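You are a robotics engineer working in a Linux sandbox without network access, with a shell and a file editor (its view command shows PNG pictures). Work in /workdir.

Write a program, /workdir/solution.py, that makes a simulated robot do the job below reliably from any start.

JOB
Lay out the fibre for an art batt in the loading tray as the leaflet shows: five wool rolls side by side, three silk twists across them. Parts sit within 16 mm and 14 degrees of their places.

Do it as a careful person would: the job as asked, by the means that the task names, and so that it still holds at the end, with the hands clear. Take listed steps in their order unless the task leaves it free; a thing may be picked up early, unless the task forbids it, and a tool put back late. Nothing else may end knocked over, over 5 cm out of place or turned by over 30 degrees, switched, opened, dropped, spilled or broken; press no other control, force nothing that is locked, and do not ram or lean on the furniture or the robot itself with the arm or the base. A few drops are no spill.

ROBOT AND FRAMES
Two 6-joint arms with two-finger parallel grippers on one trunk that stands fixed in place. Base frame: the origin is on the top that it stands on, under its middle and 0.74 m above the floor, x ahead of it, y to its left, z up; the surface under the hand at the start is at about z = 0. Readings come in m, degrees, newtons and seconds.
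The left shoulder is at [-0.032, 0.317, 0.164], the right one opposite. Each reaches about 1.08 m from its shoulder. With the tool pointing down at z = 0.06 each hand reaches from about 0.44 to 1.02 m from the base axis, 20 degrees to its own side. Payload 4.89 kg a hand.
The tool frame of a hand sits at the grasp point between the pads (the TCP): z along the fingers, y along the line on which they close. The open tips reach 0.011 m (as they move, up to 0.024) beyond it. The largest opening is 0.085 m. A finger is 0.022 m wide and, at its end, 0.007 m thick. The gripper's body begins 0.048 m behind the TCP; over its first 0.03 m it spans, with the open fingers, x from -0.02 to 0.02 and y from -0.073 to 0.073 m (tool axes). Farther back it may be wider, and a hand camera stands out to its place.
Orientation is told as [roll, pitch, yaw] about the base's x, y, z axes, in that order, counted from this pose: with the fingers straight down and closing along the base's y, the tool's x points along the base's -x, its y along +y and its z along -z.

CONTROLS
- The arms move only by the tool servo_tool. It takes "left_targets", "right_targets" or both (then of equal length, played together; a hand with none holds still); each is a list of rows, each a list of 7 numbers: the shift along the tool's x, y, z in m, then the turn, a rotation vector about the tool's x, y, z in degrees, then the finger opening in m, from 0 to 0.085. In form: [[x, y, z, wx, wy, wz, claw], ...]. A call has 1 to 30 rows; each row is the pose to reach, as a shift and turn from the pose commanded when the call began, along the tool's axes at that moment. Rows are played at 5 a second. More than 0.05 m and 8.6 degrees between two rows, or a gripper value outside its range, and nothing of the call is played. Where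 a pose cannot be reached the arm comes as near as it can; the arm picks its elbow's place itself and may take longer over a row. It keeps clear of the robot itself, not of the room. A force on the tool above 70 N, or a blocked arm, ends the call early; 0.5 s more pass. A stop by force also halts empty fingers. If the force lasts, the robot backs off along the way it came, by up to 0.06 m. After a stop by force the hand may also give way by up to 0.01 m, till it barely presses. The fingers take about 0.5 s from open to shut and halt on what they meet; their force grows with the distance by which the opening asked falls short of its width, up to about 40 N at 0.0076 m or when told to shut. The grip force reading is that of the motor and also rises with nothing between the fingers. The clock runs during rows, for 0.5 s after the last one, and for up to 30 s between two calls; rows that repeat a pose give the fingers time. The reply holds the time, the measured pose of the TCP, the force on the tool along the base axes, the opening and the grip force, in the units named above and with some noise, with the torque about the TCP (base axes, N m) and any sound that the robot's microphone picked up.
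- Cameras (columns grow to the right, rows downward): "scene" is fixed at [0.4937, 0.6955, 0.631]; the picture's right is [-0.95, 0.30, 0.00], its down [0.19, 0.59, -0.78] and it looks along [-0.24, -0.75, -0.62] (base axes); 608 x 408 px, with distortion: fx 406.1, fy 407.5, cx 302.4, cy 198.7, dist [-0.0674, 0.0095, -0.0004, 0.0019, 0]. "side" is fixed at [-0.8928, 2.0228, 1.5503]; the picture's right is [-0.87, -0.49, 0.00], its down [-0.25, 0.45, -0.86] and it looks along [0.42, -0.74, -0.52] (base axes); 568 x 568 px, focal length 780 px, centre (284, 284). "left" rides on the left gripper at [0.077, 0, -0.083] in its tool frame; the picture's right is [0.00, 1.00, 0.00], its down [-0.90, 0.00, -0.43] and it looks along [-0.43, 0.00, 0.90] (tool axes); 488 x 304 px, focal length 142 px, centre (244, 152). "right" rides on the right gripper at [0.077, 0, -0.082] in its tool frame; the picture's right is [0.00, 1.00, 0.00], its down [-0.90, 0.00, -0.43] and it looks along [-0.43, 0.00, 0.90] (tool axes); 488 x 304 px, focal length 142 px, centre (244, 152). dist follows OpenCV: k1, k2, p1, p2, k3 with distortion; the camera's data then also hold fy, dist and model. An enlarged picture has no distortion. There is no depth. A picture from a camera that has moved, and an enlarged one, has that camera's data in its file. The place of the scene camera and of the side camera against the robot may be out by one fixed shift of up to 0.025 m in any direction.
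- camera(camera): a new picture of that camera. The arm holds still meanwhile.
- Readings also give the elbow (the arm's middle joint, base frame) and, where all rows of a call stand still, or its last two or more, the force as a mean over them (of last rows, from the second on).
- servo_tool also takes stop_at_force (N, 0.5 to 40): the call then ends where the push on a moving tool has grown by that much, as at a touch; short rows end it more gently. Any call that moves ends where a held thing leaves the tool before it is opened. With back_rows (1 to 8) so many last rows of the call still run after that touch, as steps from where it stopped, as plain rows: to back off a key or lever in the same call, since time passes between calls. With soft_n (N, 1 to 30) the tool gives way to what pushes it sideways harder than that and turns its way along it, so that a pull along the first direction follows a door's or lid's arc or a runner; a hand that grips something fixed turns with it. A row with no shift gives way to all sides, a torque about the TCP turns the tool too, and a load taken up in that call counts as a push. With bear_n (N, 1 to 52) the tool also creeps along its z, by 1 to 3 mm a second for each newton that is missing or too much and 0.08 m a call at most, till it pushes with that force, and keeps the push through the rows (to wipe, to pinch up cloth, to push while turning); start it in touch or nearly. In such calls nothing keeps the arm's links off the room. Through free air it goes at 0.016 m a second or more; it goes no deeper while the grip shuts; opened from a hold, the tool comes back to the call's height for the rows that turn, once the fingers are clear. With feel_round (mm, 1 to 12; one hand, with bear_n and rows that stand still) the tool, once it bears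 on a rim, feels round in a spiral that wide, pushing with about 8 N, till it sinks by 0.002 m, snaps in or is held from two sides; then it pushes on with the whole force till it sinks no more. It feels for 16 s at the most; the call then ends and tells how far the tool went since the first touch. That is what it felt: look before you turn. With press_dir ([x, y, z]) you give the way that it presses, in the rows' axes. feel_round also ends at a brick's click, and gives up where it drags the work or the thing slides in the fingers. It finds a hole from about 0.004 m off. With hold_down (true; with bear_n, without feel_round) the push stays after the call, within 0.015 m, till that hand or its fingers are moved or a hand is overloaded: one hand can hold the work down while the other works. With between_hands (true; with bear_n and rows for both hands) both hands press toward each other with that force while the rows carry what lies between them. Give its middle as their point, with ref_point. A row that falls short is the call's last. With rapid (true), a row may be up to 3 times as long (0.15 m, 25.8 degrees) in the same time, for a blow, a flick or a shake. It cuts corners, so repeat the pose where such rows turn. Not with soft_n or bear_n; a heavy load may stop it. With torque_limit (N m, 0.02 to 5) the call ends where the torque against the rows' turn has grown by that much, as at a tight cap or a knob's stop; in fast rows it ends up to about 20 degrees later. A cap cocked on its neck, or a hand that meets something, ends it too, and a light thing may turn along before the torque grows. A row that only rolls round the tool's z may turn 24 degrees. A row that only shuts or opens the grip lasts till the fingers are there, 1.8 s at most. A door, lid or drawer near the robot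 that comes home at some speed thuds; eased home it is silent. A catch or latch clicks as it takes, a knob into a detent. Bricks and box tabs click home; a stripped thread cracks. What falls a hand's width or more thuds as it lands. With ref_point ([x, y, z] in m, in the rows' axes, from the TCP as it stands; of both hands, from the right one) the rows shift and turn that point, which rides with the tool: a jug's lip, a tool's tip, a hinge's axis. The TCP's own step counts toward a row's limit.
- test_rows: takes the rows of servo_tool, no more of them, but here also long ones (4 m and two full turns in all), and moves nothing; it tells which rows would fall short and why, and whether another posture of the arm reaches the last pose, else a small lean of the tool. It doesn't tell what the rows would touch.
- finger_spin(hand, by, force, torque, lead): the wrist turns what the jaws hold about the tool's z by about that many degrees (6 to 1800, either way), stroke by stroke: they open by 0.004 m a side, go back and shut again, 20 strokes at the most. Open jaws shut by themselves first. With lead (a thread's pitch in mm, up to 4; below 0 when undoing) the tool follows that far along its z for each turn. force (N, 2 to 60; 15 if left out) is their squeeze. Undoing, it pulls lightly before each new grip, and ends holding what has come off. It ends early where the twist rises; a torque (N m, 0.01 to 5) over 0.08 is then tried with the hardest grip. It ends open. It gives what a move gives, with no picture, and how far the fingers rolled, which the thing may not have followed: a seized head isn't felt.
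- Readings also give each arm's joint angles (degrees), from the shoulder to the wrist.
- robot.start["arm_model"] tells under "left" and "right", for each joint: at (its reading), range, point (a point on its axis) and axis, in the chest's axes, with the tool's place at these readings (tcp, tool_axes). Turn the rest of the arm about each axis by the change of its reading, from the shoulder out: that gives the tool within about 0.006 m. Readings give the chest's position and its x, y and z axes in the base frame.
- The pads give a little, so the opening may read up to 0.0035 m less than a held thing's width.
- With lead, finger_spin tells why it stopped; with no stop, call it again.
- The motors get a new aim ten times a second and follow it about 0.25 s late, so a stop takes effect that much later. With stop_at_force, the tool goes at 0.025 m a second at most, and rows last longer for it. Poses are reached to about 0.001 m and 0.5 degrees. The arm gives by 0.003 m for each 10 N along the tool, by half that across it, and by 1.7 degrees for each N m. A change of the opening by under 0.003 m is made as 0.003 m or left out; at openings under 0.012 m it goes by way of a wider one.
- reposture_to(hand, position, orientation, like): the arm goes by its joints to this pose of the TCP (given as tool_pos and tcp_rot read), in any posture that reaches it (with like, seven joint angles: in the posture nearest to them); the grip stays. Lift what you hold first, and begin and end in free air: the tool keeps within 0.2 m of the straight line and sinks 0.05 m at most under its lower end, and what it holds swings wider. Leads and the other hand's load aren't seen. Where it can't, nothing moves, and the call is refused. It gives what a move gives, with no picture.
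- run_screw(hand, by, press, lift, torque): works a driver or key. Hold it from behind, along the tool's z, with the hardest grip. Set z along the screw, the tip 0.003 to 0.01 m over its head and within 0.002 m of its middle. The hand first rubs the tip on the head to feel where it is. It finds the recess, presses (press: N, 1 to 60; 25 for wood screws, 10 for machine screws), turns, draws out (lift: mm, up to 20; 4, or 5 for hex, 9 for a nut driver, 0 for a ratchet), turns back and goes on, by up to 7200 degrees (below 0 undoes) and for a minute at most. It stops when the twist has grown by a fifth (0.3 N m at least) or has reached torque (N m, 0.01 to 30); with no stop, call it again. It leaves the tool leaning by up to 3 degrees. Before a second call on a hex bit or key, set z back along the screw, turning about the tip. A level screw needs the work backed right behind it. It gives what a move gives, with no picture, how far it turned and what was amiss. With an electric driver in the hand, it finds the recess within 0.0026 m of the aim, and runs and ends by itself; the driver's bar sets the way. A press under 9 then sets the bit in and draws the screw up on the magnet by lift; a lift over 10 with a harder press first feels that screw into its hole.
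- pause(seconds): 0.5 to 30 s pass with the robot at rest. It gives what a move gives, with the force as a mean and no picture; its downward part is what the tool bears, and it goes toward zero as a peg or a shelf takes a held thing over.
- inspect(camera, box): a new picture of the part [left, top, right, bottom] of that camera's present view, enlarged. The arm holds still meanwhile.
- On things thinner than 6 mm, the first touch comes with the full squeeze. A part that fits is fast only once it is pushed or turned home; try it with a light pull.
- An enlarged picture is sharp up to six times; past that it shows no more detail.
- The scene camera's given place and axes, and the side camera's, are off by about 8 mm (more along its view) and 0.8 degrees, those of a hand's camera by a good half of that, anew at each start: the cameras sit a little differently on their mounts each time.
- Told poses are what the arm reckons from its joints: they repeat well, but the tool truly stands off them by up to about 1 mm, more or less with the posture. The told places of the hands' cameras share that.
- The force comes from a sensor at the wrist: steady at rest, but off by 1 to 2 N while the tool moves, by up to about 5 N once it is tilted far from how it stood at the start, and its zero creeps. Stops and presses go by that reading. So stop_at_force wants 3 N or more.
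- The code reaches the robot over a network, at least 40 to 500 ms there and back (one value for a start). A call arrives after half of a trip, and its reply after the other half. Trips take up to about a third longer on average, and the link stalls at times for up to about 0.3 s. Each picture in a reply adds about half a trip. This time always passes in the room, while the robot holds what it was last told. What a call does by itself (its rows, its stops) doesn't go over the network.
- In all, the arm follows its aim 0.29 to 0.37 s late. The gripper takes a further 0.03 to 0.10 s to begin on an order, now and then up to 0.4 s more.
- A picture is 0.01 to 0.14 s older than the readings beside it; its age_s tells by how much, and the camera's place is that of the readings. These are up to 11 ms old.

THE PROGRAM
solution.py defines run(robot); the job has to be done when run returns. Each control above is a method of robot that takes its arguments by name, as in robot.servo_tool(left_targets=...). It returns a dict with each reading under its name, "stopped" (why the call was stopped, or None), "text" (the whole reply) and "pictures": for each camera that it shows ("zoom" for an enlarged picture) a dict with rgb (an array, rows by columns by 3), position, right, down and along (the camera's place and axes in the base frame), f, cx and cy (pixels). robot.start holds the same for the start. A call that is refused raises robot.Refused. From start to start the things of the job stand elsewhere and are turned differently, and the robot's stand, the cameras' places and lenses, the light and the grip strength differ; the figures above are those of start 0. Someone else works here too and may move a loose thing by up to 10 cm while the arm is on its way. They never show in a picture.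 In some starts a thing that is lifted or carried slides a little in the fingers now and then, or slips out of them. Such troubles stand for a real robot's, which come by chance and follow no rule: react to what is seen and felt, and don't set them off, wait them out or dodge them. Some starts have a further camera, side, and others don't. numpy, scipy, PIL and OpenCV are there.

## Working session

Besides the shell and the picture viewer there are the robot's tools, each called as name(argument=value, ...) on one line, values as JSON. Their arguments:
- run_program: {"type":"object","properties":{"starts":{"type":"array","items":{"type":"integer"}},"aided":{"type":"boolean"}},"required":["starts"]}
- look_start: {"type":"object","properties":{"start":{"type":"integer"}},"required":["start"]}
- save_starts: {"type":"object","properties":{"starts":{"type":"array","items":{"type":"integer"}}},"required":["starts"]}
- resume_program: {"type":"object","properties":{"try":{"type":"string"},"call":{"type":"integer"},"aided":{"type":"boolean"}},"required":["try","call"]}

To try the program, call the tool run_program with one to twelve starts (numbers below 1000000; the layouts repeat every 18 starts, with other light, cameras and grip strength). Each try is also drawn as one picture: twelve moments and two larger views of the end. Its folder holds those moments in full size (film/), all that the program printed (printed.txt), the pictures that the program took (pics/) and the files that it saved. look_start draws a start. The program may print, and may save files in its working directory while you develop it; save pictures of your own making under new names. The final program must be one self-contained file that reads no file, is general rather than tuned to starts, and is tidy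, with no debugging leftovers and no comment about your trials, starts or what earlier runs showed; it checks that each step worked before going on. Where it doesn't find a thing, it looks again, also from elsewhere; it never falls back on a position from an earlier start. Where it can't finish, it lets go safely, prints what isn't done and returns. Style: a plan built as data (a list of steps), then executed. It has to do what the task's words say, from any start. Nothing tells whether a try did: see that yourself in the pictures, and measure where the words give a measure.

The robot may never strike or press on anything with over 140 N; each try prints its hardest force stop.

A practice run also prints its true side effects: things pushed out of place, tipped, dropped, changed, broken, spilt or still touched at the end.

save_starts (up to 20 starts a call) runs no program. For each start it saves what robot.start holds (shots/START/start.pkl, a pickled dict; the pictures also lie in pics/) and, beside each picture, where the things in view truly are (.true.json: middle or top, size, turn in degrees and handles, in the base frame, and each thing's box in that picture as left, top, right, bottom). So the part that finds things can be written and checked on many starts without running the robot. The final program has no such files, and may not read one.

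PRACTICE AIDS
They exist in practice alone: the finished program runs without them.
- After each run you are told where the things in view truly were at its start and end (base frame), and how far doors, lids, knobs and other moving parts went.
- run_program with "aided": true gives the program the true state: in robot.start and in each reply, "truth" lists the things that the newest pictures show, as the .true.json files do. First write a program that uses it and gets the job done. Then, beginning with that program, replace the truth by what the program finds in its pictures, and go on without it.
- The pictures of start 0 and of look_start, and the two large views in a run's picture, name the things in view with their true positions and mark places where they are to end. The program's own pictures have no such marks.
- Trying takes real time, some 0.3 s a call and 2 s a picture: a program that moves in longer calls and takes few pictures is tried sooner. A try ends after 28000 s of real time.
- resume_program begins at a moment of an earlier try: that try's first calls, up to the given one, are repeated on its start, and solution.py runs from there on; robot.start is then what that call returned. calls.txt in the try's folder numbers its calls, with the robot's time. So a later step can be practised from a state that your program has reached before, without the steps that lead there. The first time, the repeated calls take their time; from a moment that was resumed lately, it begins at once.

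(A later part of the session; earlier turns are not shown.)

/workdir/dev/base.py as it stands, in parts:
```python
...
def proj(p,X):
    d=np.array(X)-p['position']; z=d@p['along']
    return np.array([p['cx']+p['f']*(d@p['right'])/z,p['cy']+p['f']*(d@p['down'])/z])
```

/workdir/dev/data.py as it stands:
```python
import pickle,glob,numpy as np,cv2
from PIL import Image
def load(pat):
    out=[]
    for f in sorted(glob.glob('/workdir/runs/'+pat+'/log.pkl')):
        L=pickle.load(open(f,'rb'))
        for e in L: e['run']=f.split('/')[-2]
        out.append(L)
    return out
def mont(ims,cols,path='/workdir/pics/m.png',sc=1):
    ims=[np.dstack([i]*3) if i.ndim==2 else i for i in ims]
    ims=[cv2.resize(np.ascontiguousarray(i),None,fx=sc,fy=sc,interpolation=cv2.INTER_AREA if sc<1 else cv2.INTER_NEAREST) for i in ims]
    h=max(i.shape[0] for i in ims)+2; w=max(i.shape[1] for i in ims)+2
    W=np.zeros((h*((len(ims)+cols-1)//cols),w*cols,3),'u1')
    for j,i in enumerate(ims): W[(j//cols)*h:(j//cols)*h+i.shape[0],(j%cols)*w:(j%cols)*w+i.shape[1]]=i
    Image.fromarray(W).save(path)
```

View /workdir/pics/m.png

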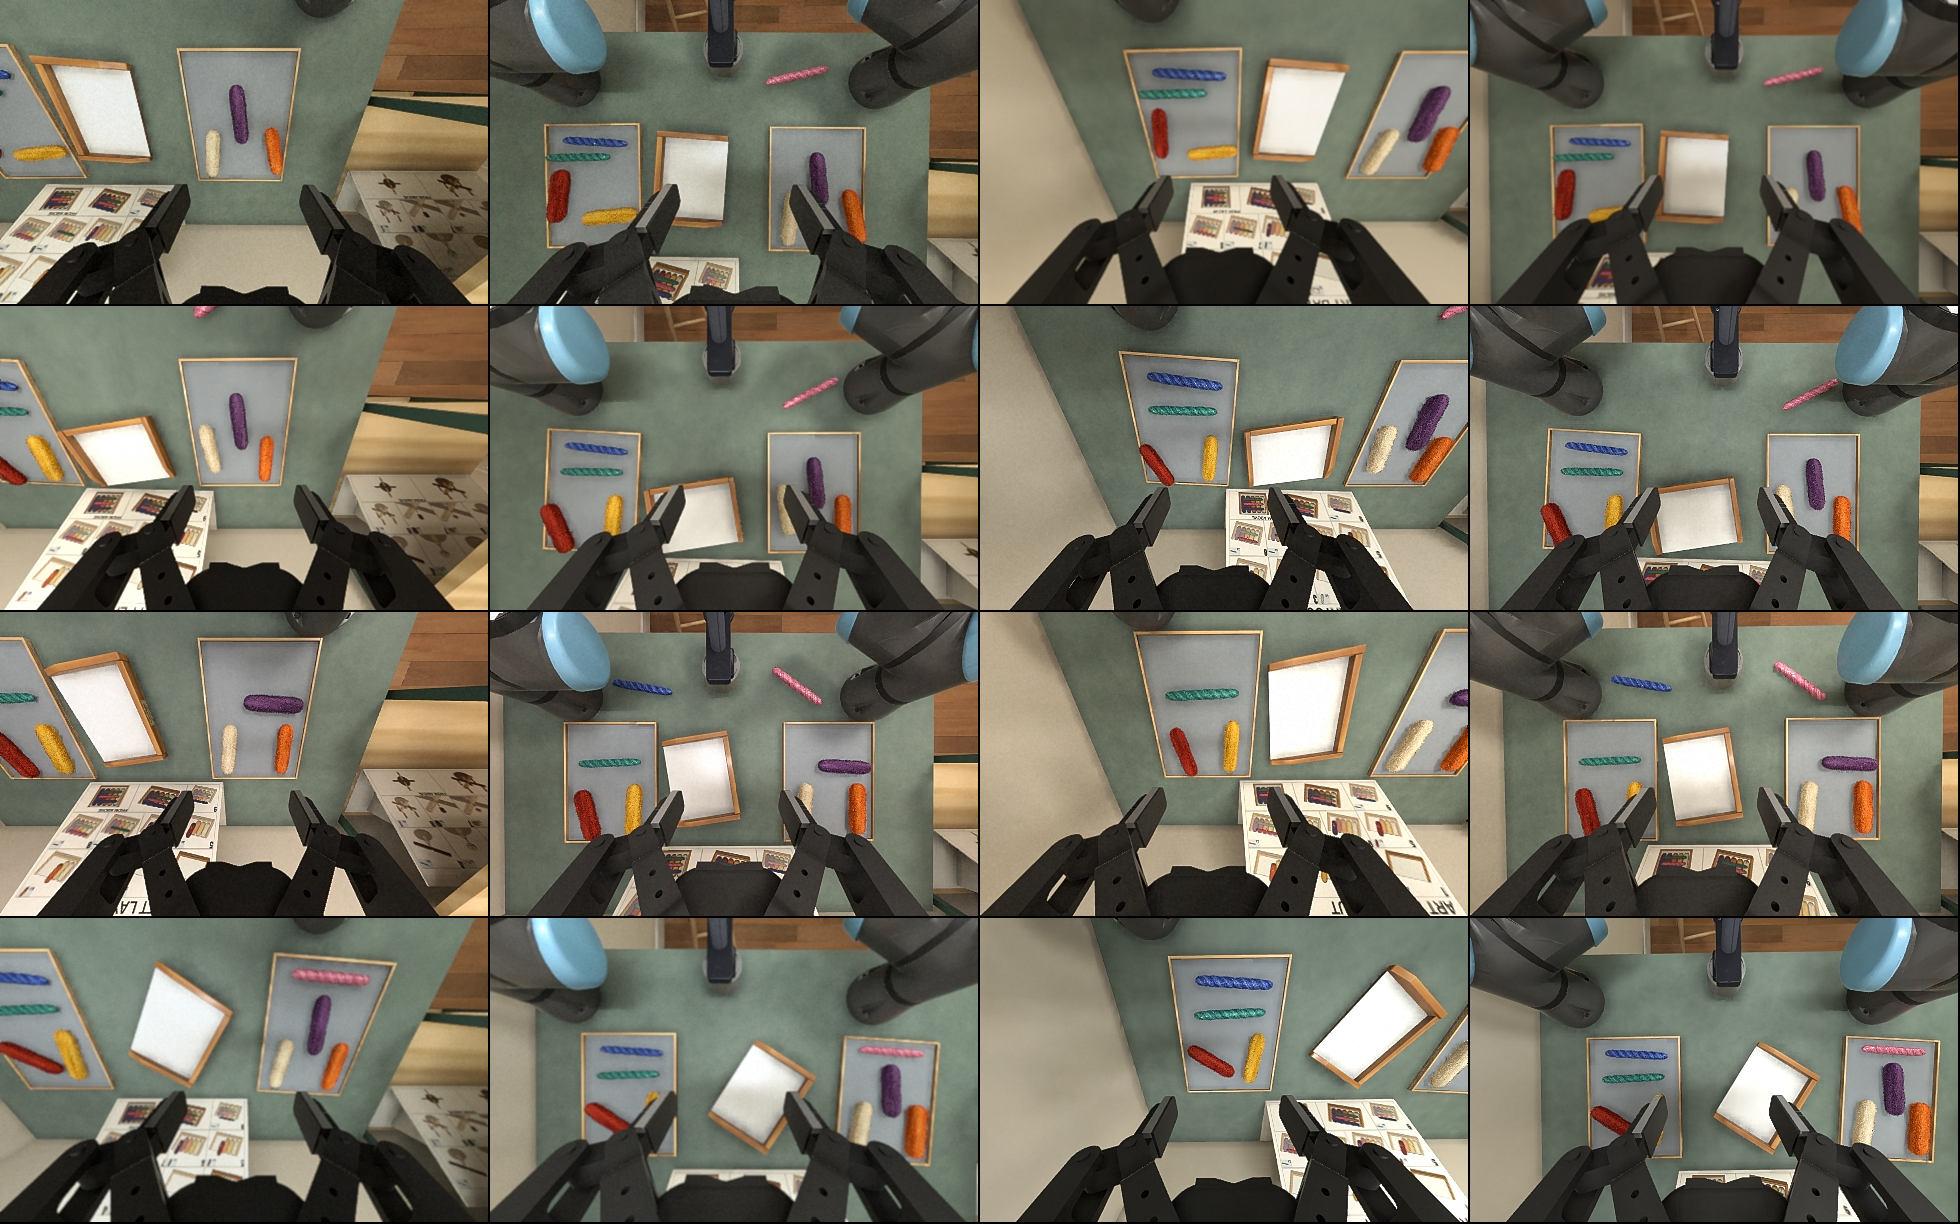

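```bash
cd /workdir/dev; python3 -c "import matplotlib" ; cat > col.py <<'E'
from data import *
from base import proj
import json,sys
def rot(y): y=np.radians(y); return np.array([[np.cos(y),-np.sin(y),0],[np.sin(y),np.cos(y),0],[0,0,1]])
def samp(p,P):
    o=[]
    for X in P:
        if (np.array(X)-p['position'])@p['along']<.03: continue
        u,v=proj(p,X)
        if 3<u<485 and 3<v<170: o.append(p['rgb'][int(v),int(u)])
    return np.array(o,float).reshape(-1,3)
def mats(e):
    T=e['truth']; p=e['pic']; M={}
    for n in 'cream yellow orange red purple teal pink blue'.split():
        if n in T: M[n]=samp(p,[T[n]['centre']+rot(T[n]['yaw'])@[a,0,0] for a in np.linspace(-.045,.045,19)])
    t=T['white']; c=np.r_[t['centre'][:2],0]; R=rot(t['yaw'])
    M['white']=samp(p,[c+R@[a,b,.014] for a in np.linspace(-.08,.08,5) for b in np.linspace(-.05,.07,5)])
    M['wood']=samp(p,[c+R@[s*.114,b,.028] for s in(-1,1) for b in np.linspace(-.08,.05,9)]+[c+R@[a,-.085,.028] for a in np.linspace(-.1,.1,9)])
    M['table']=samp(p,[c+R@[a,b,0] for a in(-.15,.15) for b in(-.05,0,.05)]+[[x,y,0] for x in(.12,.15) for y in np.linspace(-.12,.12,7)])
    if 'second' in T:
        t=T['second']; c=np.r_[t['centre'][:2],.006]; R=rot(t['yaw'])
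        M['grey']=samp(p,[c+R@[a,b,0] for a in np.linspace(-.1,.1,6) for b in np.linspace(-.14,.14,7)])
    return M
if __name__=='__main__':
  D=load('007_*')
  for L in D[:3]:
    for e in L:
        M=mats(e); print(e['run'],e['cam'],e['tag'],{k:np.median(M[k],0).astype(int).tolist() for k in('table','grey','white','wood','cream') if len(M.get(k,[]))>3}, e['pic']['rgb'].mean().round())
E
python3 col.py
```

```text
007_start18 left survey0 {'table': [110, 122, 105], 'grey': [141, 145, 138], 'white': [235, 236, 232], 'wood': [173, 123, 74], 'cream': [219, 206, 167]} 109.0
007_start18 left survey1 {'table': [106, 116, 101], 'grey': [121, 125, 121], 'white': [217, 215, 205], 'wood': [158, 111, 70]} 91.0
007_start18 left cal0 {'table': [116, 126, 107], 'white': [196, 187, 171], 'wood': [142, 96, 57]} 117.0
007_start18 left cal1 {'table': [101, 111, 97], 'white': [199, 194, 179], 'wood': [122, 84, 52]} 108.0
007_start18 left cal2 {'table': [112, 120, 101], 'white': [204, 200, 183], 'wood': [110, 80, 55]} 116.0
007_start18 right survey0 {'table': [110, 119, 101], 'grey': [142, 143, 131], 'white': [246, 241, 231], 'wood': [189, 134, 83], 'cream': [225, 202, 158]} 114.0
007_start18 right survey1 {'table': [104, 112, 95], 'grey': [126, 126, 120], 'white': [221, 215, 202], 'wood': [173, 123, 77]} 85.0
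007_start18 right cal0 {'table': [105, 113, 96], 'white': [224, 217, 202], 'wood': [163, 108, 58]} 112.0
007_start18 right cal1 {'table': [106, 115, 97], 'white': [217, 208, 191], 'wood': [160, 108, 63]} 105.0
007_start18 right cal2 {'table': [118, 128, 109], 'white': [229, 219, 199], 'wood': [170, 113, 65]} 119.0
007_start19 left survey0 {'table': [127, 140, 129], 'grey': [152, 156, 155], 'white': [255, 254, 254], 'wood': [200, 147, 92], 'cream': [255, 250, 213]} 120.0
007_start19 left survey1 {'table': [121, 134, 123], 'grey': [146, 150, 153], 'white': [254, 254, 252], 'wood': [205, 156, 120]} 103.0
007_start19 left cal0 {'table': [111, 122, 111], 'white': [192, 186, 178], 'wood': [173, 119, 72]} 103.0
007_start19 left cal1 {'table': [106, 118, 108], 'white': [201, 195, 189], 'wood': [157, 109, 72]} 106.0
007_start19 left cal2 {'table': [105, 115, 106], 'white': [202, 197, 190], 'wood': [158, 110, 73]} 109.0
007_start19 right survey0 {'table': [102, 115, 105], 'grey': [122, 127, 128], 'white': [235, 237, 234], 'wood': [172, 122, 77], 'cream': [221, 210, 178]} 110.0
007_start19 right survey1 {'table': [102, 114, 105], 'grey': [126, 133, 135], 'white': [228, 230, 228], 'wood': [180, 138, 104]} 90.0
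007_start19 right cal0 {'table': [94, 105, 97], 'white': [204, 204, 199], 'wood': [167, 124, 84]} 99.0
007_start19 right cal1 {'table': [91, 103, 94], 'white': [175, 172, 165], 'wood': [136, 91, 56]} 97.0
007_start19 right cal2 {'table': [101, 114, 104], 'white': [186, 184, 174], 'wood': [128, 86, 51]} 109.0
007_start20 left survey0 {'table': [124, 135, 119], 'grey': [155, 151, 150], 'white': [251, 245, 241], 'wood': [191, 133, 76], 'cream': [243, 225, 185]} 123.0
007_start20 left survey1 {'table': [134, 145, 129], 'grey': [143, 148, 147], 'white': [255, 255, 254], 'wood': [213, 160, 111]} 114.0
007_start20 left cal0 {'table': [124, 135, 118], 'white': [254, 251, 239], 'wood': [184, 129, 83]} 127.0
007_start20 left cal1 {'table': [124, 136, 119], 'white': [235, 227, 215], 'wood': [166, 111, 68]} 127.0
007_start20 left cal2 {'table': [128, 136, 113], 'white': [235, 228, 215], 'wood': [125, 87, 57]} 130.0
007_start20 right survey0 {'table': [127, 142, 125], 'grey': [154, 157, 155], 'white': [255, 255, 255], 'wood': [206, 151, 100], 'cream': [182, 159, 117]} 137.0
007_start20 right survey1 {'table': [126, 143, 127], 'grey': [148, 156, 156], 'white': [255, 255, 255], 'wood': [214, 161, 116]} 116.0
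007_start20 right cal0 {'table': [114, 127, 110], 'white': [240, 239, 226], 'wood': [164, 118, 81]} 118.0
007_start20 right cal1 {'table': [121, 135, 120], 'white': [246, 244, 235], 'wood': [149, 103, 64]} 129.0
007_start20 right cal2 {'table': [107, 120, 105], 'white': [222, 220, 208], 'wood': [130, 92, 59]} 119.0Traceback (most recent call last):
  File "<string>", line 1, in <module>
    import matplotlib
ModuleNotFoundError: No module named 'matplotlib'
```

```bash
cd /workdir && ls . src dev runs && cat src/a_head.py && cat src/b_arms.py
```

```text
.:
dev
pics
runs
shots
solution.py
src
start0

dev:
base.py
cases.py
col.py
data.py
fitreach.py
fitreach2.py
kin.py
mont.py
rec.py
room.py

runs:
002_start1
003_start5
004_start5
005_start5
006_start5
007_start18
007_start19
007_start20
007_start21
007_start22
007_start23
007_start24
007_start25
007_start26
007_start27
007_start28
007_start29

src:
a_head.py
b_arms.py
"""Lay out the fibre for an art batt: five wool rolls side by side, three silk twists across them.

Lengths are in metres and angles in degrees, in the robot's base frame unless said otherwise.
A tool pose is (x, y, z, yaw, roll, pitch): turned by yaw, then leaned across and along the pads.
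A part's pose is (x, y, z, yaw, slope) of its middle and long axis; the tray's is (x, y, yaw).
"""
import itertools
from collections import namedtuple

import cv2
import numpy as np
from scipy.optimize import least_squares
from scipy.spatial.transform import Rotation

# ---------------------------------------------------------------------------------- the job

Shape = namedtuple("Shape", "length width height taper sink")
ROLL = Shape(length=0.139, width=0.034, height=0.026, taper=0.022, sink=0.003)
TWIST = Shape(length=0.168, width=0.020, height=0.016, taper=0.020, sink=0.005)

# The leaflet's layout in the tray's frame: the origin under its middle, y towards its open
# side, x to the right of someone at the closed side. "rest" is the height that a part lies on.
Place = namedtuple("Place", "shape x y turn rest")
TRAY_FLOOR = 0.014
LAYOUT = {
    "cream": Place(ROLL, -0.082, 0.008, 90, TRAY_FLOOR),
    "yellow": Place(ROLL, -0.041, 0.008, 90, TRAY_FLOOR),
    "orange": Place(ROLL, 0.0, 0.008, 90, TRAY_FLOOR),
    "red": Place(ROLL, 0.041, 0.008, 90, TRAY_FLOOR),
    "purple": Place(ROLL, 0.082, 0.008, 90, TRAY_FLOOR),
    "teal": Place(TWIST, 0.0, -0.032, 0, TRAY_FLOOR + ROLL.height),
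    "pink": Place(TWIST, 0.0, 0.008, 0, TRAY_FLOOR + ROLL.height),
    "blue": Place(TWIST, 0.0, 0.048, 0, TRAY_FLOOR + ROLL.height),
}

PLAN = [
    ("survey",),
    ("calibrate", "right"),
    ("calibrate", "left"),
    ("lay", "cream"),
    ("lay", "yellow"),
    ("lay", "orange"),
    ("lay", "red"),
    ("lay", "purple"),
    ("lay", "teal"),
    ("lay", "pink"),
    ("lay", "blue"),
    ("review",),
]


class Setback(Exception):
    """A move or a look did not work out; the step may be tried again."""


class Unfinished(Exception):
    """A step could not be done."""


# --------------------------------------------------------------------------------- geometry

UP = np.array([0.0, 0.0, 1.0])
FINGERS_DOWN = np.diag([-1.0, 1.0, -1.0])


def wrap(angle, period=360.0):
    return (angle + period / 2) % period - period / 2


def dot(a, b):
    return np.sum(a * b, axis=-1, keepdims=True)


def spin(yaw):
    return Rotation.from_euler("z", yaw, degrees=True).as_matrix()


def tool_axes(pose):
    return Rotation.from_euler("ZXY", np.asarray(pose)[..., 3:], degrees=True).as_matrix() @ FINGERS_DOWN


def part_axes(pose):
    return Rotation.from_euler("ZY", [pose[3], -pose[4]], degrees=True).as_matrix()


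def from_tray(tray, points):
    return np.asarray(points) @ spin(tray[2]).T + [tray[0], tray[1], 0.0]


def to_tray(tray, points):
    return (np.asarray(points) - [tray[0], tray[1], 0.0]) @ spin(tray[2])


def to_segment(points, a, b):
    """Distances of points (..., K, 3) from segments a-b (..., 3)."""
    a, way = a[..., None, :], (b - a)[..., None, :]
    share = np.clip(dot(points - a, way) / dot(way, way), 0, 1)
    return np.linalg.norm(points - a - share * way, axis=-1)


def shifted(pose, shift):
    return np.r_[pose[:3] + shift, pose[3:]]


def steps_between(start, goal, step, turn):
    count = max(1, np.linalg.norm(goal[:3] - start[:3]) / step, np.linalg.norm(goal[3:] - start[3:]) / turn)
    return np.linspace(start, goal, int(np.ceil(count)) + 1)[1:]


# --------------------------------------------------------------------------------- the arms

SIDE = {"left": 1.0, "right": -1.0}
OTHER = {"left": "right", "right": "left"}
ARM_BASE = np.array([0.06, 0.42, 0.164])
UPPER_ARM, FOREARM, WRIST_OFFSET, WRIST_LINK, HAND_LENGTH = 0.425, 0.392, 0.134, 0.1, 0.242
FINGER_WIDTH, FINGER_THICKNESS = 0.022, 0.009
# Balls (x, y, z, radius) round the fingers, knuckles, camera and wrist, in the tool's frame.
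HAND_BALLS = np.array([
    [0, 0.042, 0, 0.02], [0, -0.042, 0, 0.02], [0, 0.058, -0.05, 0.027], [0, -0.058, -0.05, 0.027],
    [0.077, 0, -0.11, 0.034], [0, 0, -0.08, 0.054], [0, 0, -0.13, 0.054], [0, 0, -0.18, 0.054],
    [0, 0, -0.25, 0.054]])
CAMERA_BALL = 4
# Capsules (end, end, radius) round the foot, the clamp and the pole between the arms.
TRUNK = [(np.array(a), np.array(b), radius) for a, b, radius in (
    ([0, 0, 0.0], [0, 0, 0.054], 0.04), ([0, 0, 0.06], [0.05, 0, 0.06], 0.025),
    ([-0.005, 0, 0.05], [-0.137, 0, 0.7], 0.012))]
MARGIN = 0.006
CARRY_HEIGHT = 0.102

Room = namedtuple("Room", "left right back leaflet_x leaflet_y")
Posture = namedtuple("Posture", "ok spin balls radii hand_count capsules")
Load = namedtuple("Load", "name offset lean")


def tip_reach(opening):
    """How far the fingertips reach beyond the TCP."""
    return np.interp(opening, [0.02, 0.034, 0.045, 0.06, 0.085], [0.0239, 0.0229, 0.0213, 0.0188, 0.0105])


def posture(hand, poses):
    """The elbow-up posture for each tool pose, with the arm as balls and as capsules."""
    poses = np.atleast_2d(poses)
    mirror = np.array([1.0, SIDE[hand], 1.0])
    axes = tool_axes(poses)
    tool_x, tool_z = axes[:, :, 0] * mirror, axes[:, :, 2] * mirror
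    wrist = poses[:, :3] * mirror - HAND_LENGTH * tool_z - ARM_BASE
    radius = np.hypot(wrist[:, :1], wrist[:, 1:2])
    azimuth = np.arctan2(wrist[:, 1:2], wrist[:, :1]) + np.arcsin(np.minimum(WRIST_OFFSET / radius, 1))
    out = np.hstack([np.cos(azimuth), np.sin(azimuth), 0 * azimuth])
    hinge = np.cross(UP, out)
    link = np.cross(tool_z, hinge)
    link /= np.linalg.norm(link, axis=1, keepdims=True)
    ahead, height = dot(wrist - WRIST_LINK * link, out), (wrist - WRIST_LINK * link)[:, 2:]
    cosine = (ahead ** 2 + height ** 2 - UPPER_ARM ** 2 - FOREARM ** 2) / (2 * UPPER_ARM * FOREARM)
    bend = np.arccos(np.clip(cosine, -1, 1))
    lean = np.arctan2(ahead, height) - np.arctan2(FOREARM * np.sin(bend), UPPER_ARM + FOREARM * np.cos(bend))
    last = np.degrees(np.arctan2(dot(tool_x, np.cross(tool_z, link)), -dot(tool_x, link)))
    ok = (radius > WRIST_OFFSET + 0.025) & (abs(np.degrees(bend) - 90) < 71) & (abs(last) < 171)

    upper = UPPER_ARM * (np.sin(lean) * out + np.cos(lean) * UP)
    base = np.broadcast_to(ARM_BASE, out.shape)
    shoulder, elbow = base - 0.138 * hinge, base + upper - 0.007 * hinge
    wrist_2 = base + wrist - WRIST_LINK * link
    wrist_1 = wrist_2 + 0.127 * hinge
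    links = [wrist_1, wrist_2, elbow, elbow - 0.14 * hinge, shoulder + 0.5 * upper, shoulder + 0.75 * upper]
    links += [elbow + share * (wrist_1 - elbow) for share in (0.2, 0.4, 0.6, 0.8)]
    hand_balls = poses[:, None, :3] + HAND_BALLS[:, :3] @ axes.transpose(0, 2, 1)
    balls = np.concatenate([hand_balls, np.stack(links, axis=1) * mirror], axis=1)
    radii = np.r_[HAND_BALLS[:, 3], 0.058, 0.054, 0.068, 0.068, 0.05, 0.05, [0.04] * 4]
    capsules = [(a * mirror, b * mirror, r) for a, b, r in (
        (base * [1, 1, 0], base, 0.068), (base, shoulder - 0.021 * hinge, 0.055),
        (shoulder, shoulder + upper, 0.068), (elbow, wrist_1, 0.055), (wrist_1, wrist_2, 0.06),
        (base + wrist, poses[:, :3] * mirror, 0.105))]
    return Posture(ok[:, 0], SIDE[hand] * (last + np.degrees(azimuth))[:, 0], balls, radii,
                   len(HAND_BALLS) + 2, capsules)


def unwound(hand, pose):
    """The pose with the yaw, of those a full turn apart, that lies in the wrist's range."""
    pose = np.array(pose, float)
    about = posture(hand, pose).spin[0]
    pose[3] = about + wrap(pose[3] - about)
    return pose


def room_distance(room, points):
    """Distance of points from the walls, the shelf at the table's left edge and the leaflet."""
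    x, y, z = np.moveaxis(points, -1, 0)
    shelf = np.max([0.27 - x, room.left - y, z - 0.34], axis=0)
    leaflet = np.max([0.87 * (room.leaflet_x - x) + 0.5 * z, abs(y - room.leaflet_y) - 0.21, z - 0.265], axis=0)
    return np.min([y - room.right, room.back - x, shelf, leaflet], axis=0)


def clearance(hand, poses, other_pose, room, load=None):
    """The least gap between the arm with its load and the robot or the room; -1 out of reach."""
    poses = np.atleast_2d(poses)
    arm = posture(hand, poses)
    balls, radii, count = arm.balls, arm.radii, arm.hand_count
    gaps = [balls[:, CAMERA_BALL, 2] - radii[CAMERA_BALL] - 0.05]
    if load:
        shape = LAYOUT[load.name].shape
        along = np.array([np.cos(np.radians(load.lean)), 0, -np.sin(np.radians(load.lean))])
        line = load.offset + np.linspace(-0.45, 0.45, 5)[:, None] * shape.length * along
        balls = np.concatenate([poses[:, None, :3] + line @ tool_axes(poses).transpose(0, 2, 1), balls], axis=1)
        radii, count = np.r_[[0.005] * 5, radii], count + 5
    for a, b, radius in arm.capsules[:3]:
        gaps.append((to_segment(balls[:, :count], a, b) - radii[:count] - radius - 0.012).min(axis=1))
    for a, b, radius in TRUNK + posture(OTHER[hand], other_pose).capsules:
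        gaps.append((to_segment(balls, a, b) - radii - radius).min(axis=1))
    if room:
        gaps.append((room_distance(room, balls) - radii - 0.006).min(axis=1))
    return np.where(arm.ok, np.min(gaps, axis=0), -1.0)


def parked(hand, swing=0.0):
    """A pose high above the work, with the arm swung inwards by that angle."""
    position = ARM_BASE * [1, 1, 0] + spin(-swing) @ [0.32, -WRIST_OFFSET, 0.54]
    return np.r_[position * [1, SIDE[hand], 1], -SIDE[hand] * swing, 0, 0]


class Arms:
    """Moves the hands along paths that are clear of the robot and the room."""

    def __init__(self, robot):
        self.robot = robot
        self.readings = robot.start
        self.room = None
        self.aim = {hand: self.pose(hand) for hand in SIDE}
        self.opening = {hand: 0.085 for hand in SIDE}
        self.load = {hand: None for hand in SIDE}

    def pose(self, hand):
        turn = Rotation.from_euler("xyz", self.readings[hand + "_tcp_rot"], degrees=True)
        return unwound(hand, np.r_[self.readings[hand + "_tool_pos"], turn.as_euler("ZXY", degrees=True)])

    def width(self, hand):
        return self.readings[hand + "_width"]

    def gap(self, hand, poses):
        return clearance(hand, poses, self.aim[OTHER[hand]], self.room, self.load[hand])

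    def rows(self, hand, path):
        start, axes = self.aim[hand], tool_axes(self.aim[hand])
        turns = Rotation.from_matrix(axes.T @ tool_axes(path)).as_rotvec(degrees=True)
        rows = np.c_[(path[:, :3] - start[:3]) @ axes, turns, np.full(len(path), self.opening[hand])]
        return {hand + "_targets": rows.tolist()}

    def reaches(self, hand, path):
        return "short" not in self.robot.test_rows(**self.rows(hand, path))["text"]

    def play(self, hand, path, **options):
        """Plays up to 30 poses in one call; tells why it stopped early, or None."""
        path = np.atleast_2d(path)
        self.readings = self.robot.servo_tool(**self.rows(hand, path), **options)
        reached = self.pose(hand)
        miss = np.r_[reached[:3] - path[-1, :3], wrap(reached[3:] - path[-1, 3:])]
        on_track = np.abs(miss[:3]).max() < 0.004 and np.abs(miss[3:]).max() < 2
        self.aim[hand] = path[-1] + 0.3 * miss if on_track and not self.readings["stopped"] else reached
        return self.readings["stopped"]

    def follow(self, hand, path):
        """Plays a path of any length, each stretch of it tested first."""
        while len(path):
            turned = np.cumsum(np.abs(np.diff(np.vstack([self.aim[hand], path])[:, 3:], axis=0)).sum(axis=1))
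            count = min(30, int(np.searchsorted(turned, 170)))
            stretch, path = path[:count], path[count:]
            if not self.reaches(hand, stretch):
                raise Setback(f"the {hand} arm cannot follow its path")
            if self.play(hand, stretch):
                raise Setback(f"the {hand} arm was stopped: {self.readings['stopped']}")

    def path_through(self, hand, poses):
        step, turn = (0.032, 6.5) if self.load[hand] else (0.045, 7.8)
        legs = zip([self.aim[hand], *poses], poses)
        return np.vstack([steps_between(a, b, step, turn) for a, b in legs])

    def routes(self, hand, goal):
        """Ways to the goal, the plainest first: straight, or by way of an open spot."""
        start = self.aim[hand]
        yield [goal]
        height = max(min(start[2], goal[2]), CARRY_HEIGHT)
        spots = [np.array([x, y, z]) for x in (0.24, 0.32, 0.4) for y in np.arange(-0.3, 0.31, 0.1)
                 for z in (height, height + 0.12)]
        spots.sort(key=lambda spot: np.linalg.norm(spot - start[:3]) + np.linalg.norm(spot - goal[:3]))
        for spot in spots:
            early, late = np.r_[spot, start[3:]], np.r_[spot, goal[3:]]
            yield from ([early, goal], [late, goal], [early, late, goal])

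    def travel(self, hand, goal):
        """Goes through free air to the goal."""
        goal = unwound(hand, goal)
        wanted = min(2 * MARGIN, self.gap(hand, [self.aim[hand], goal]).min() - 0.003)
        if self.gap(hand, goal)[0] < 0:
            raise Setback(f"the {hand} hand has no room at its goal")
        for route in self.routes(hand, goal):
            path = self.path_through(hand, route)
            if self.gap(hand, path).min() >= wanted:
                return self.follow(hand, path)
        raise Setback(f"the {hand} arm has no clear way")

    def feel(self, hand, goal, slow):
        """Goes straight to the goal, the last stretch slowly; ends at a touch and tells of it."""
        way = goal[:3] - self.aim[hand][:3]
        near = shifted(goal, -way * min(1.0, slow / max(np.linalg.norm(way), 1e-6)))
        path = np.vstack([steps_between(self.aim[hand], near, 0.012, 4), steps_between(near, goal, 0.002, 4)])
        if not self.reaches(hand, path[:30]):
            raise Setback(f"the {hand} arm cannot reach down there")
        return self.play(hand, path[:30], stop_at_force=4.5)

    def grip(self, hand, opening):
        self.opening[hand] = float(np.clip(opening, 0, 0.085))
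        self.play(hand, [self.aim[hand]] * 2)

    def rise(self, hand):
        """Lifts the hand to the carrying height: first straight up, then along a leaning tool."""
        start = self.aim[hand]
        lift = CARRY_HEIGHT - start[2]
        if lift > 0.005:
            back = -tool_axes(start)[:, 2]
            first = shifted(start, UP * min(lift, 0.02))
            ways = [[first, shifted(first, way * (CARRY_HEIGHT - first[2]) / way[2])] for way in (UP, back)]
            paths = [self.path_through(hand, way) for way in ways]
            gaps = [min(self.gap(hand, path).min(), 2 * MARGIN) for path in paths]
            if self.play(hand, paths[int(np.argmax(gaps))]):
                raise Setback(f"the {hand} arm was stopped: {self.readings['stopped']}")
```

```bash
cd /workdir && cat dev/rec.py dev/data.py dev/col.py dev/base.py dev/mont.py; cat solution.py | tail -70; cat shots/0/pics/*scene.true.json | head -80
```

```text
import pickle as _pk
class Rec:
    """dev only: records pictures with truth and readings"""
    def __init__(s,robot):
        s._r=robot; s.start=robot.start; s.Refused=robot.Refused; s.T={}; s.log=[]; s.last=robot.start; s.tag=''; s._upd(robot.start)
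    def _upd(s,r):
        now={t['name'].split()[0]:t for t in (r.get('truth') or [])}; s.T.update(now); return now
    def __getattr__(s,n):
        f=getattr(s._r,n)
        def g(**k):
            r=f(**k)
            if 'left_tool_pos' in r: s.last=r
            if r.get('stopped'): print('   [stop]',r.get('time_s'),r['stopped'][:110])
            if n=='test_rows' and 'short' in r['text']: print('   [test]',r['text'][:200])
            if n=='camera':
                now=s._upd(r); c=k['camera']
                s.log.append(dict(tag=s.tag,cam=c,pic=r['pictures'][c],truth=dict(s.T),fresh=list(now),read={a:b for a,b in s.last.items() if a not in('pictures','truth','text','arm_model')}))
            return r
        return g
    def save(s): _pk.dump(s.log,open('log.pkl','wb'))
import pickle,glob,numpy as np,cv2
from PIL import Image
def load(pat):
    out=[]
    for f in sorted(glob.glob('/workdir/runs/'+pat+'/log.pkl')):
        L=pickle.load(open(f,'rb'))
        for e in L: e['run']=f.split('/')[-2]
        out.append(L)
    return out
def mont(ims,cols,path='/workdir/pics/m.png',sc=1):
    ims=[np.dstack([i]*3) if i.ndim==2 else i for i in ims]
    ims=[cv2.resize(np.ascontiguousarray(i),None,fx=sc,fy=sc,interpolation=cv2.INTER_AREA if sc<1 else cv2.INTER_NEAREST) for i in ims]
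    h=max(i.shape[0] for i in ims)+2; w=max(i.shape[1] for i in ims)+2
    W=np.zeros((h*((len(ims)+cols-1)//cols),w*cols,3),'u1')
    for j,i in enumerate(ims): W[(j//cols)*h:(j//cols)*h+i.shape[0],(j%cols)*w:(j%cols)*w+i.shape[1]]=i
    Image.fromarray(W).save(path)
from data import *
from base import proj
import json,sys
def rot(y): y=np.radians(y); return np.array([[np.cos(y),-np.sin(y),0],[np.sin(y),np.cos(y),0],[0,0,1]])
def samp(p,P):
    o=[]
    for X in P:
        if (np.array(X)-p['position'])@p['along']<.03: continue
        u,v=proj(p,X)
        if 3<u<485 and 3<v<170: o.append(p['rgb'][int(v),int(u)])
    return np.array(o,float).reshape(-1,3)
def mats(e):
    T=e['truth']; p=e['pic']; M={}
    for n in 'cream yellow orange red purple teal pink blue'.split():
        if n in T: M[n]=samp(p,[T[n]['centre']+rot(T[n]['yaw'])@[a,0,0] for a in np.linspace(-.045,.045,19)])
    t=T['white']; c=np.r_[t['centre'][:2],0]; R=rot(t['yaw'])
    M['white']=samp(p,[c+R@[a,b,.014] for a in np.linspace(-.08,.08,5) for b in np.linspace(-.05,.07,5)])
    M['wood']=samp(p,[c+R@[s*.114,b,.028] for s in(-1,1) for b in np.linspace(-.08,.05,9)]+[c+R@[a,-.085,.028] for a in np.linspace(-.1,.1,9)])
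    M['table']=samp(p,[c+R@[a,b,0] for a in(-.15,.15) for b in(-.05,0,.05)]+[[x,y,0] for x in(.12,.15) for y in np.linspace(-.12,.12,7)])
    if 'second' in T:
        t=T['second']; c=np.r_[t['centre'][:2],.006]; R=rot(t['yaw'])
        M['grey']=samp(p,[c+R@[a,b,0] for a in np.linspace(-.1,.1,6) for b in np.linspace(-.14,.14,7)])
    return M
if __name__=='__main__':
  D=load('007_*')
  for L in D[:3]:
    for e in L:
        M=mats(e); print(e['run'],e['cam'],e['tag'],{k:np.median(M[k],0).astype(int).tolist() for k in('table','grey','white','wood','cream') if len(M.get(k,[]))>3}, e['pic']['rgb'].mean().round())
import numpy as np, json, pickle
from PIL import Image
from scipy.spatial.transform import Rotation as Rot
R0=np.diag([-1.,1,-1])
def rpy(r,p,y): return Rot.from_euler('xyz',[r,p,y],degrees=True).as_matrix()@R0
class B:
    def __init__(s,robot):
        s.r=robot; s.last=robot.start; s.w={'left':0.085,'right':0.085}
    def pose(s,h): return np.array(s.last[h+'_tool_pos']),rpy(*s.last[h+'_tcp_rot'])
    def rows(s,h,p,R,w=None,step=0.045,ang=8.0):
        p0,Ra=s.pose(h); d=Ra.T@(np.array(p)-p0); rv=Rot.from_matrix(Ra.T@R).as_rotvec(degrees=True)
        n=int(max(1,np.ceil(np.linalg.norm(d)/step),np.ceil(np.linalg.norm(rv)/ang)))
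        w=s.w[h] if w is None else w
        return [[*map(float,d*(i+1)/n),*map(float,rv*(i+1)/n),w] for i in range(n)]
    def go(s,h,p,R,w=None,step=0.045,**k):
        rows=s.rows(h,p,R,w,step)
        if w is not None: s.w[h]=w
        r=s.r.servo_tool(**{h+'_targets':rows[:30]},**k); s.last=r
        if len(rows)>30 and not r['stopped']: return s.go(h,p,R,w,step,**k)
        return r
    def zoom(s,cam,box,name):
        r=s.r.inspect(camera=cam,box=[int(b) for b in box]); p=r['pictures']['zoom']
        pickle.dump(p,open(name+'.pkl','wb')); Image.fromarray(p['rgb']).save(name+'.png'); return r
    def pic(s,cam,name):
        r=s.r.camera(camera=cam); p=r['pictures'][cam]
        pickle.dump(p,open(name+'.pkl','wb')); Image.fromarray(p['rgb']).save(name+'.png'); return r
def proj(p,X):
    d=np.array(X)-p['position']; z=d@p['along']
    return np.array([p['cx']+p['f']*(d@p['right'])/z,p['cy']+p['f']*(d@p['down'])/z])
import sys
from PIL import Image
out,cols,sc=sys.argv[1],int(sys.argv[2]),float(sys.argv[3]); fs=sys.argv[4:]
ims=[Image.open(f).convert('RGB') for f in fs]
ims=[i.resize((int(i.width*sc),int(i.height*sc)),Image.LANCZOS) for i in ims]
w=max(i.width for i in ims)+2;h=max(i.height for i in ims)+2
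W=Image.new('RGB',(w*cols,h*((len(ims)+cols-1)//cols)))
for j,i in enumerate(ims): W.paste(i,((j%cols)*w,(j//cols)*h))
W.save(out)
            path = self.path_through(hand, route)
            if self.gap(hand, path).min() >= wanted:
                return self.follow(hand, path)
        raise Setback(f"the {hand} arm has no clear way")

    def feel(self, hand, goal, slow):
        """Goes straight to the goal, the last stretch slowly; ends at a touch and tells of it."""
        way = goal[:3] - self.aim[hand][:3]
        near = shifted(goal, -way * min(1.0, slow / max(np.linalg.norm(way), 1e-6)))
        path = np.vstack([steps_between(self.aim[hand], near, 0.012, 4), steps_between(near, goal, 0.002, 4)])
        if not self.reaches(hand, path[:30]):
            raise Setback(f"the {hand} arm cannot reach down there")
        return self.play(hand, path[:30], stop_at_force=4.5)

    def grip(self, hand, opening):
        self.opening[hand] = float(np.clip(opening, 0, 0.085))
        self.play(hand, [self.aim[hand]] * 2)

    def rise(self, hand):
        """Lifts the hand to the carrying height: first straight up, then along a leaning tool."""
        start = self.aim[hand]
        lift = CARRY_HEIGHT - start[2]
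        if lift > 0.005:
            back = -tool_axes(start)[:, 2]
            first = shifted(start, UP * min(lift, 0.02))
            ways = [[first, shifted(first, way * (CARRY_HEIGHT - first[2]) / way[2])] for way in (UP, back)]
            paths = [self.path_through(hand, way) for way in ways]
            gaps = [min(self.gap(hand, path).min(), 2 * MARGIN) for path in paths]
            if self.play(hand, paths[int(np.argmax(gaps))]):
                raise Setback(f"the {hand} arm was stopped: {self.readings['stopped']}")



import pickle as _pk
class Rec:
    """dev only: records pictures with truth and readings"""
    def __init__(s,robot):
        s._r=robot; s.start=robot.start; s.Refused=robot.Refused; s.T={}; s.log=[]; s.last=robot.start; s.tag=''; s._upd(robot.start)
    def _upd(s,r):
        now={t['name'].split()[0]:t for t in (r.get('truth') or [])}; s.T.update(now); return now
    def __getattr__(s,n):
        f=getattr(s._r,n)
        def g(**k):
            r=f(**k)
            if 'left_tool_pos' in r: s.last=r
            if r.get('stopped'): print('   [stop]',r.get('time_s'),r['stopped'][:110])
            if n=='test_rows' and 'short' in r['text']: print('   [test]',r['text'][:200])
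            if n=='camera':
                now=s._upd(r); c=k['camera']
                s.log.append(dict(tag=s.tag,cam=c,pic=r['pictures'][c],truth=dict(s.T),fresh=list(now),read={a:b for a,b in s.last.items() if a not in('pictures','truth','text','arm_model')}))
            return r
        return g
    def save(s): _pk.dump(s.log,open('log.pkl','wb'))
def run(robot):
    robot=Rec(robot); A=Arms(robot)
    try:
        A.travel('right',parked('right'))
        for h in ('left','right'):
            s=SIDE[h]
            for k,p in enumerate(([0.33,s*0.27,0.3,0,0,0],[0.29,s*0.03,0.3,0,0,25])):
                A.travel(h,np.array(p,float)); robot.tag=f'survey{k}'; robot.camera(camera=h)
            t=robot.T['white']; tray=np.array([*t['centre'][:2],t['yaw']])
            ys=sorted([wrap(tray[2]+90),wrap(tray[2]-90)],key=abs)
            for k,(y,z,d) in enumerate(((ys[1],.17,.035),(ys[0],.17,.035),(ys[0],.11,.03))):
                p=np.r_[np.r_[tray[:2],z]+spin(y)@[d,0,0],y,0,0]
                try: A.travel(h,p)
                except Setback as e: print(h,k,e); continue
                robot.tag=f'cal{k}'; robot.camera(camera=h)
            A.travel(h,parked(h))
    finally: robot.save()
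{"time_s": 0.0, "things": [{"name": "white loading tray", "centre": [0.329, -0.086, 0.017], "size": [0.242, 0.185, 0.034], "yaw": -4.0, "tilt": 0, "foot_top_z": [0.0, 0.034], "box": [211, 160, 323, 228]}, {"name": "cream wool roll", "centre": [0.432, 0.18, 0.019], "size": [0.139, 0.034, 0.026], "yaw": -6.0, "tilt": 0, "foot_top_z": [0.006, 0.032], "box": [206, 268, 283, 297]}, {"name": "yellow wool roll", "centre": [0.432, -0.303, 0.019], "size": [0.139, 0.034, 0.026], "yaw": 96.0, "tilt": 0, "foot_top_z": [0.006, 0.032], "box": [200, 137, 222, 168]}, {"name": "orange wool roll", "centre": [0.425, 0.35, 0.019], "size": [0.139, 0.034, 0.026], "yaw": 13.0, "tilt": 0, "foot_top_z": [0.006, 0.032], "box": [227, 334, 312, 389]}, {"name": "red wool roll", "centre": [0.378, -0.441, 0.019], "size": [0.139, 0.034, 0.026], "yaw": -7.0, "tilt": 0, "foot_top_z": [0.006, 0.032], "box": [198, 119, 246, 134]}, {"name": "purple wool roll", "centre": [0.327, 0.255, 0.019], "size": [0.139, 0.034, 0.026], "yaw": 6.0, "tilt": 0, "foot_top_z": [0.006, 0.032], "box": [271, 279, 346, 319]}, {"name": "teal silk twist", "centre": [0.274, -0.394, 0.014], "size": [0.168, 0.02, 0.016], "yaw": -89.0, "tilt": 0, "foot_top_z": [0.006, 0.022], "box": [250, 116, 268, 145]}, {"name": "pink silk twist", "centre": [0.047, 0.198, 0.008], "size": [0.168, 0.02, 0.016], "yaw": 103.0, "tilt": 0, "foot_top_z": [0.0, 0.016], "box": [398, 224, 459, 277]}, {"name": "blue silk twist", "centre": [0.232, -0.348, 0.014], "size": [0.168, 0.02, 0.016], "yaw": -93.0, "tilt": 0, "foot_top_z": [0.006, 0.022], "box": [267, 122, 284, 151]}, {"name": "second fibre tray", "centre": [0.352, -0.356, 0.007], "size": [0.26, 0.34, 0.013], "yaw": -89.0, "tilt": 0, "foot_top_z": [0.0, 0.013], "box": [173, 114, 304, 179]}, {"name": "art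 batt leaflet", "centre": [0.648, -0.167, 0.133], "size": [0.42, 0.193, 0.265], "yaw": -90.0, "tilt": 0, "foot_top_z": [0.0, 0.265], "box": [56, 67, 177, 273]}]}
```

View /workdir/start0/pics/000_scene.png

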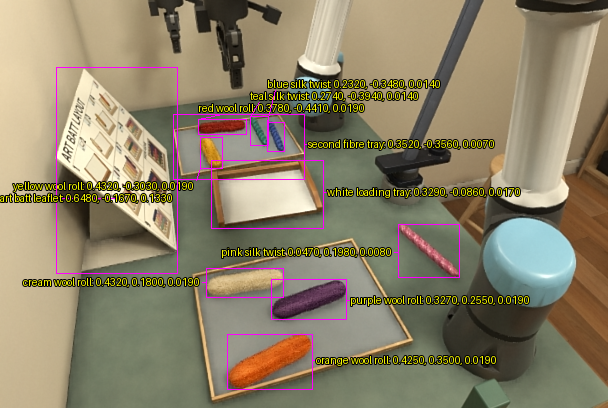

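```bash
cd /workdir/dev && python -c "
from data import *
D=load('007_*')
ims=[]
for L in D[:3]:
    for e in L:
        if e['tag'].startswith('survey'): ims.append(e['pic']['rgb'])
mont(ims,4)
print(D[0][0]['pic'].keys())
"
```

```text
dict_keys(['position', 'right', 'down', 'along', 'f', 'cx', 'cy', 'age_s', 'rgb'])
```

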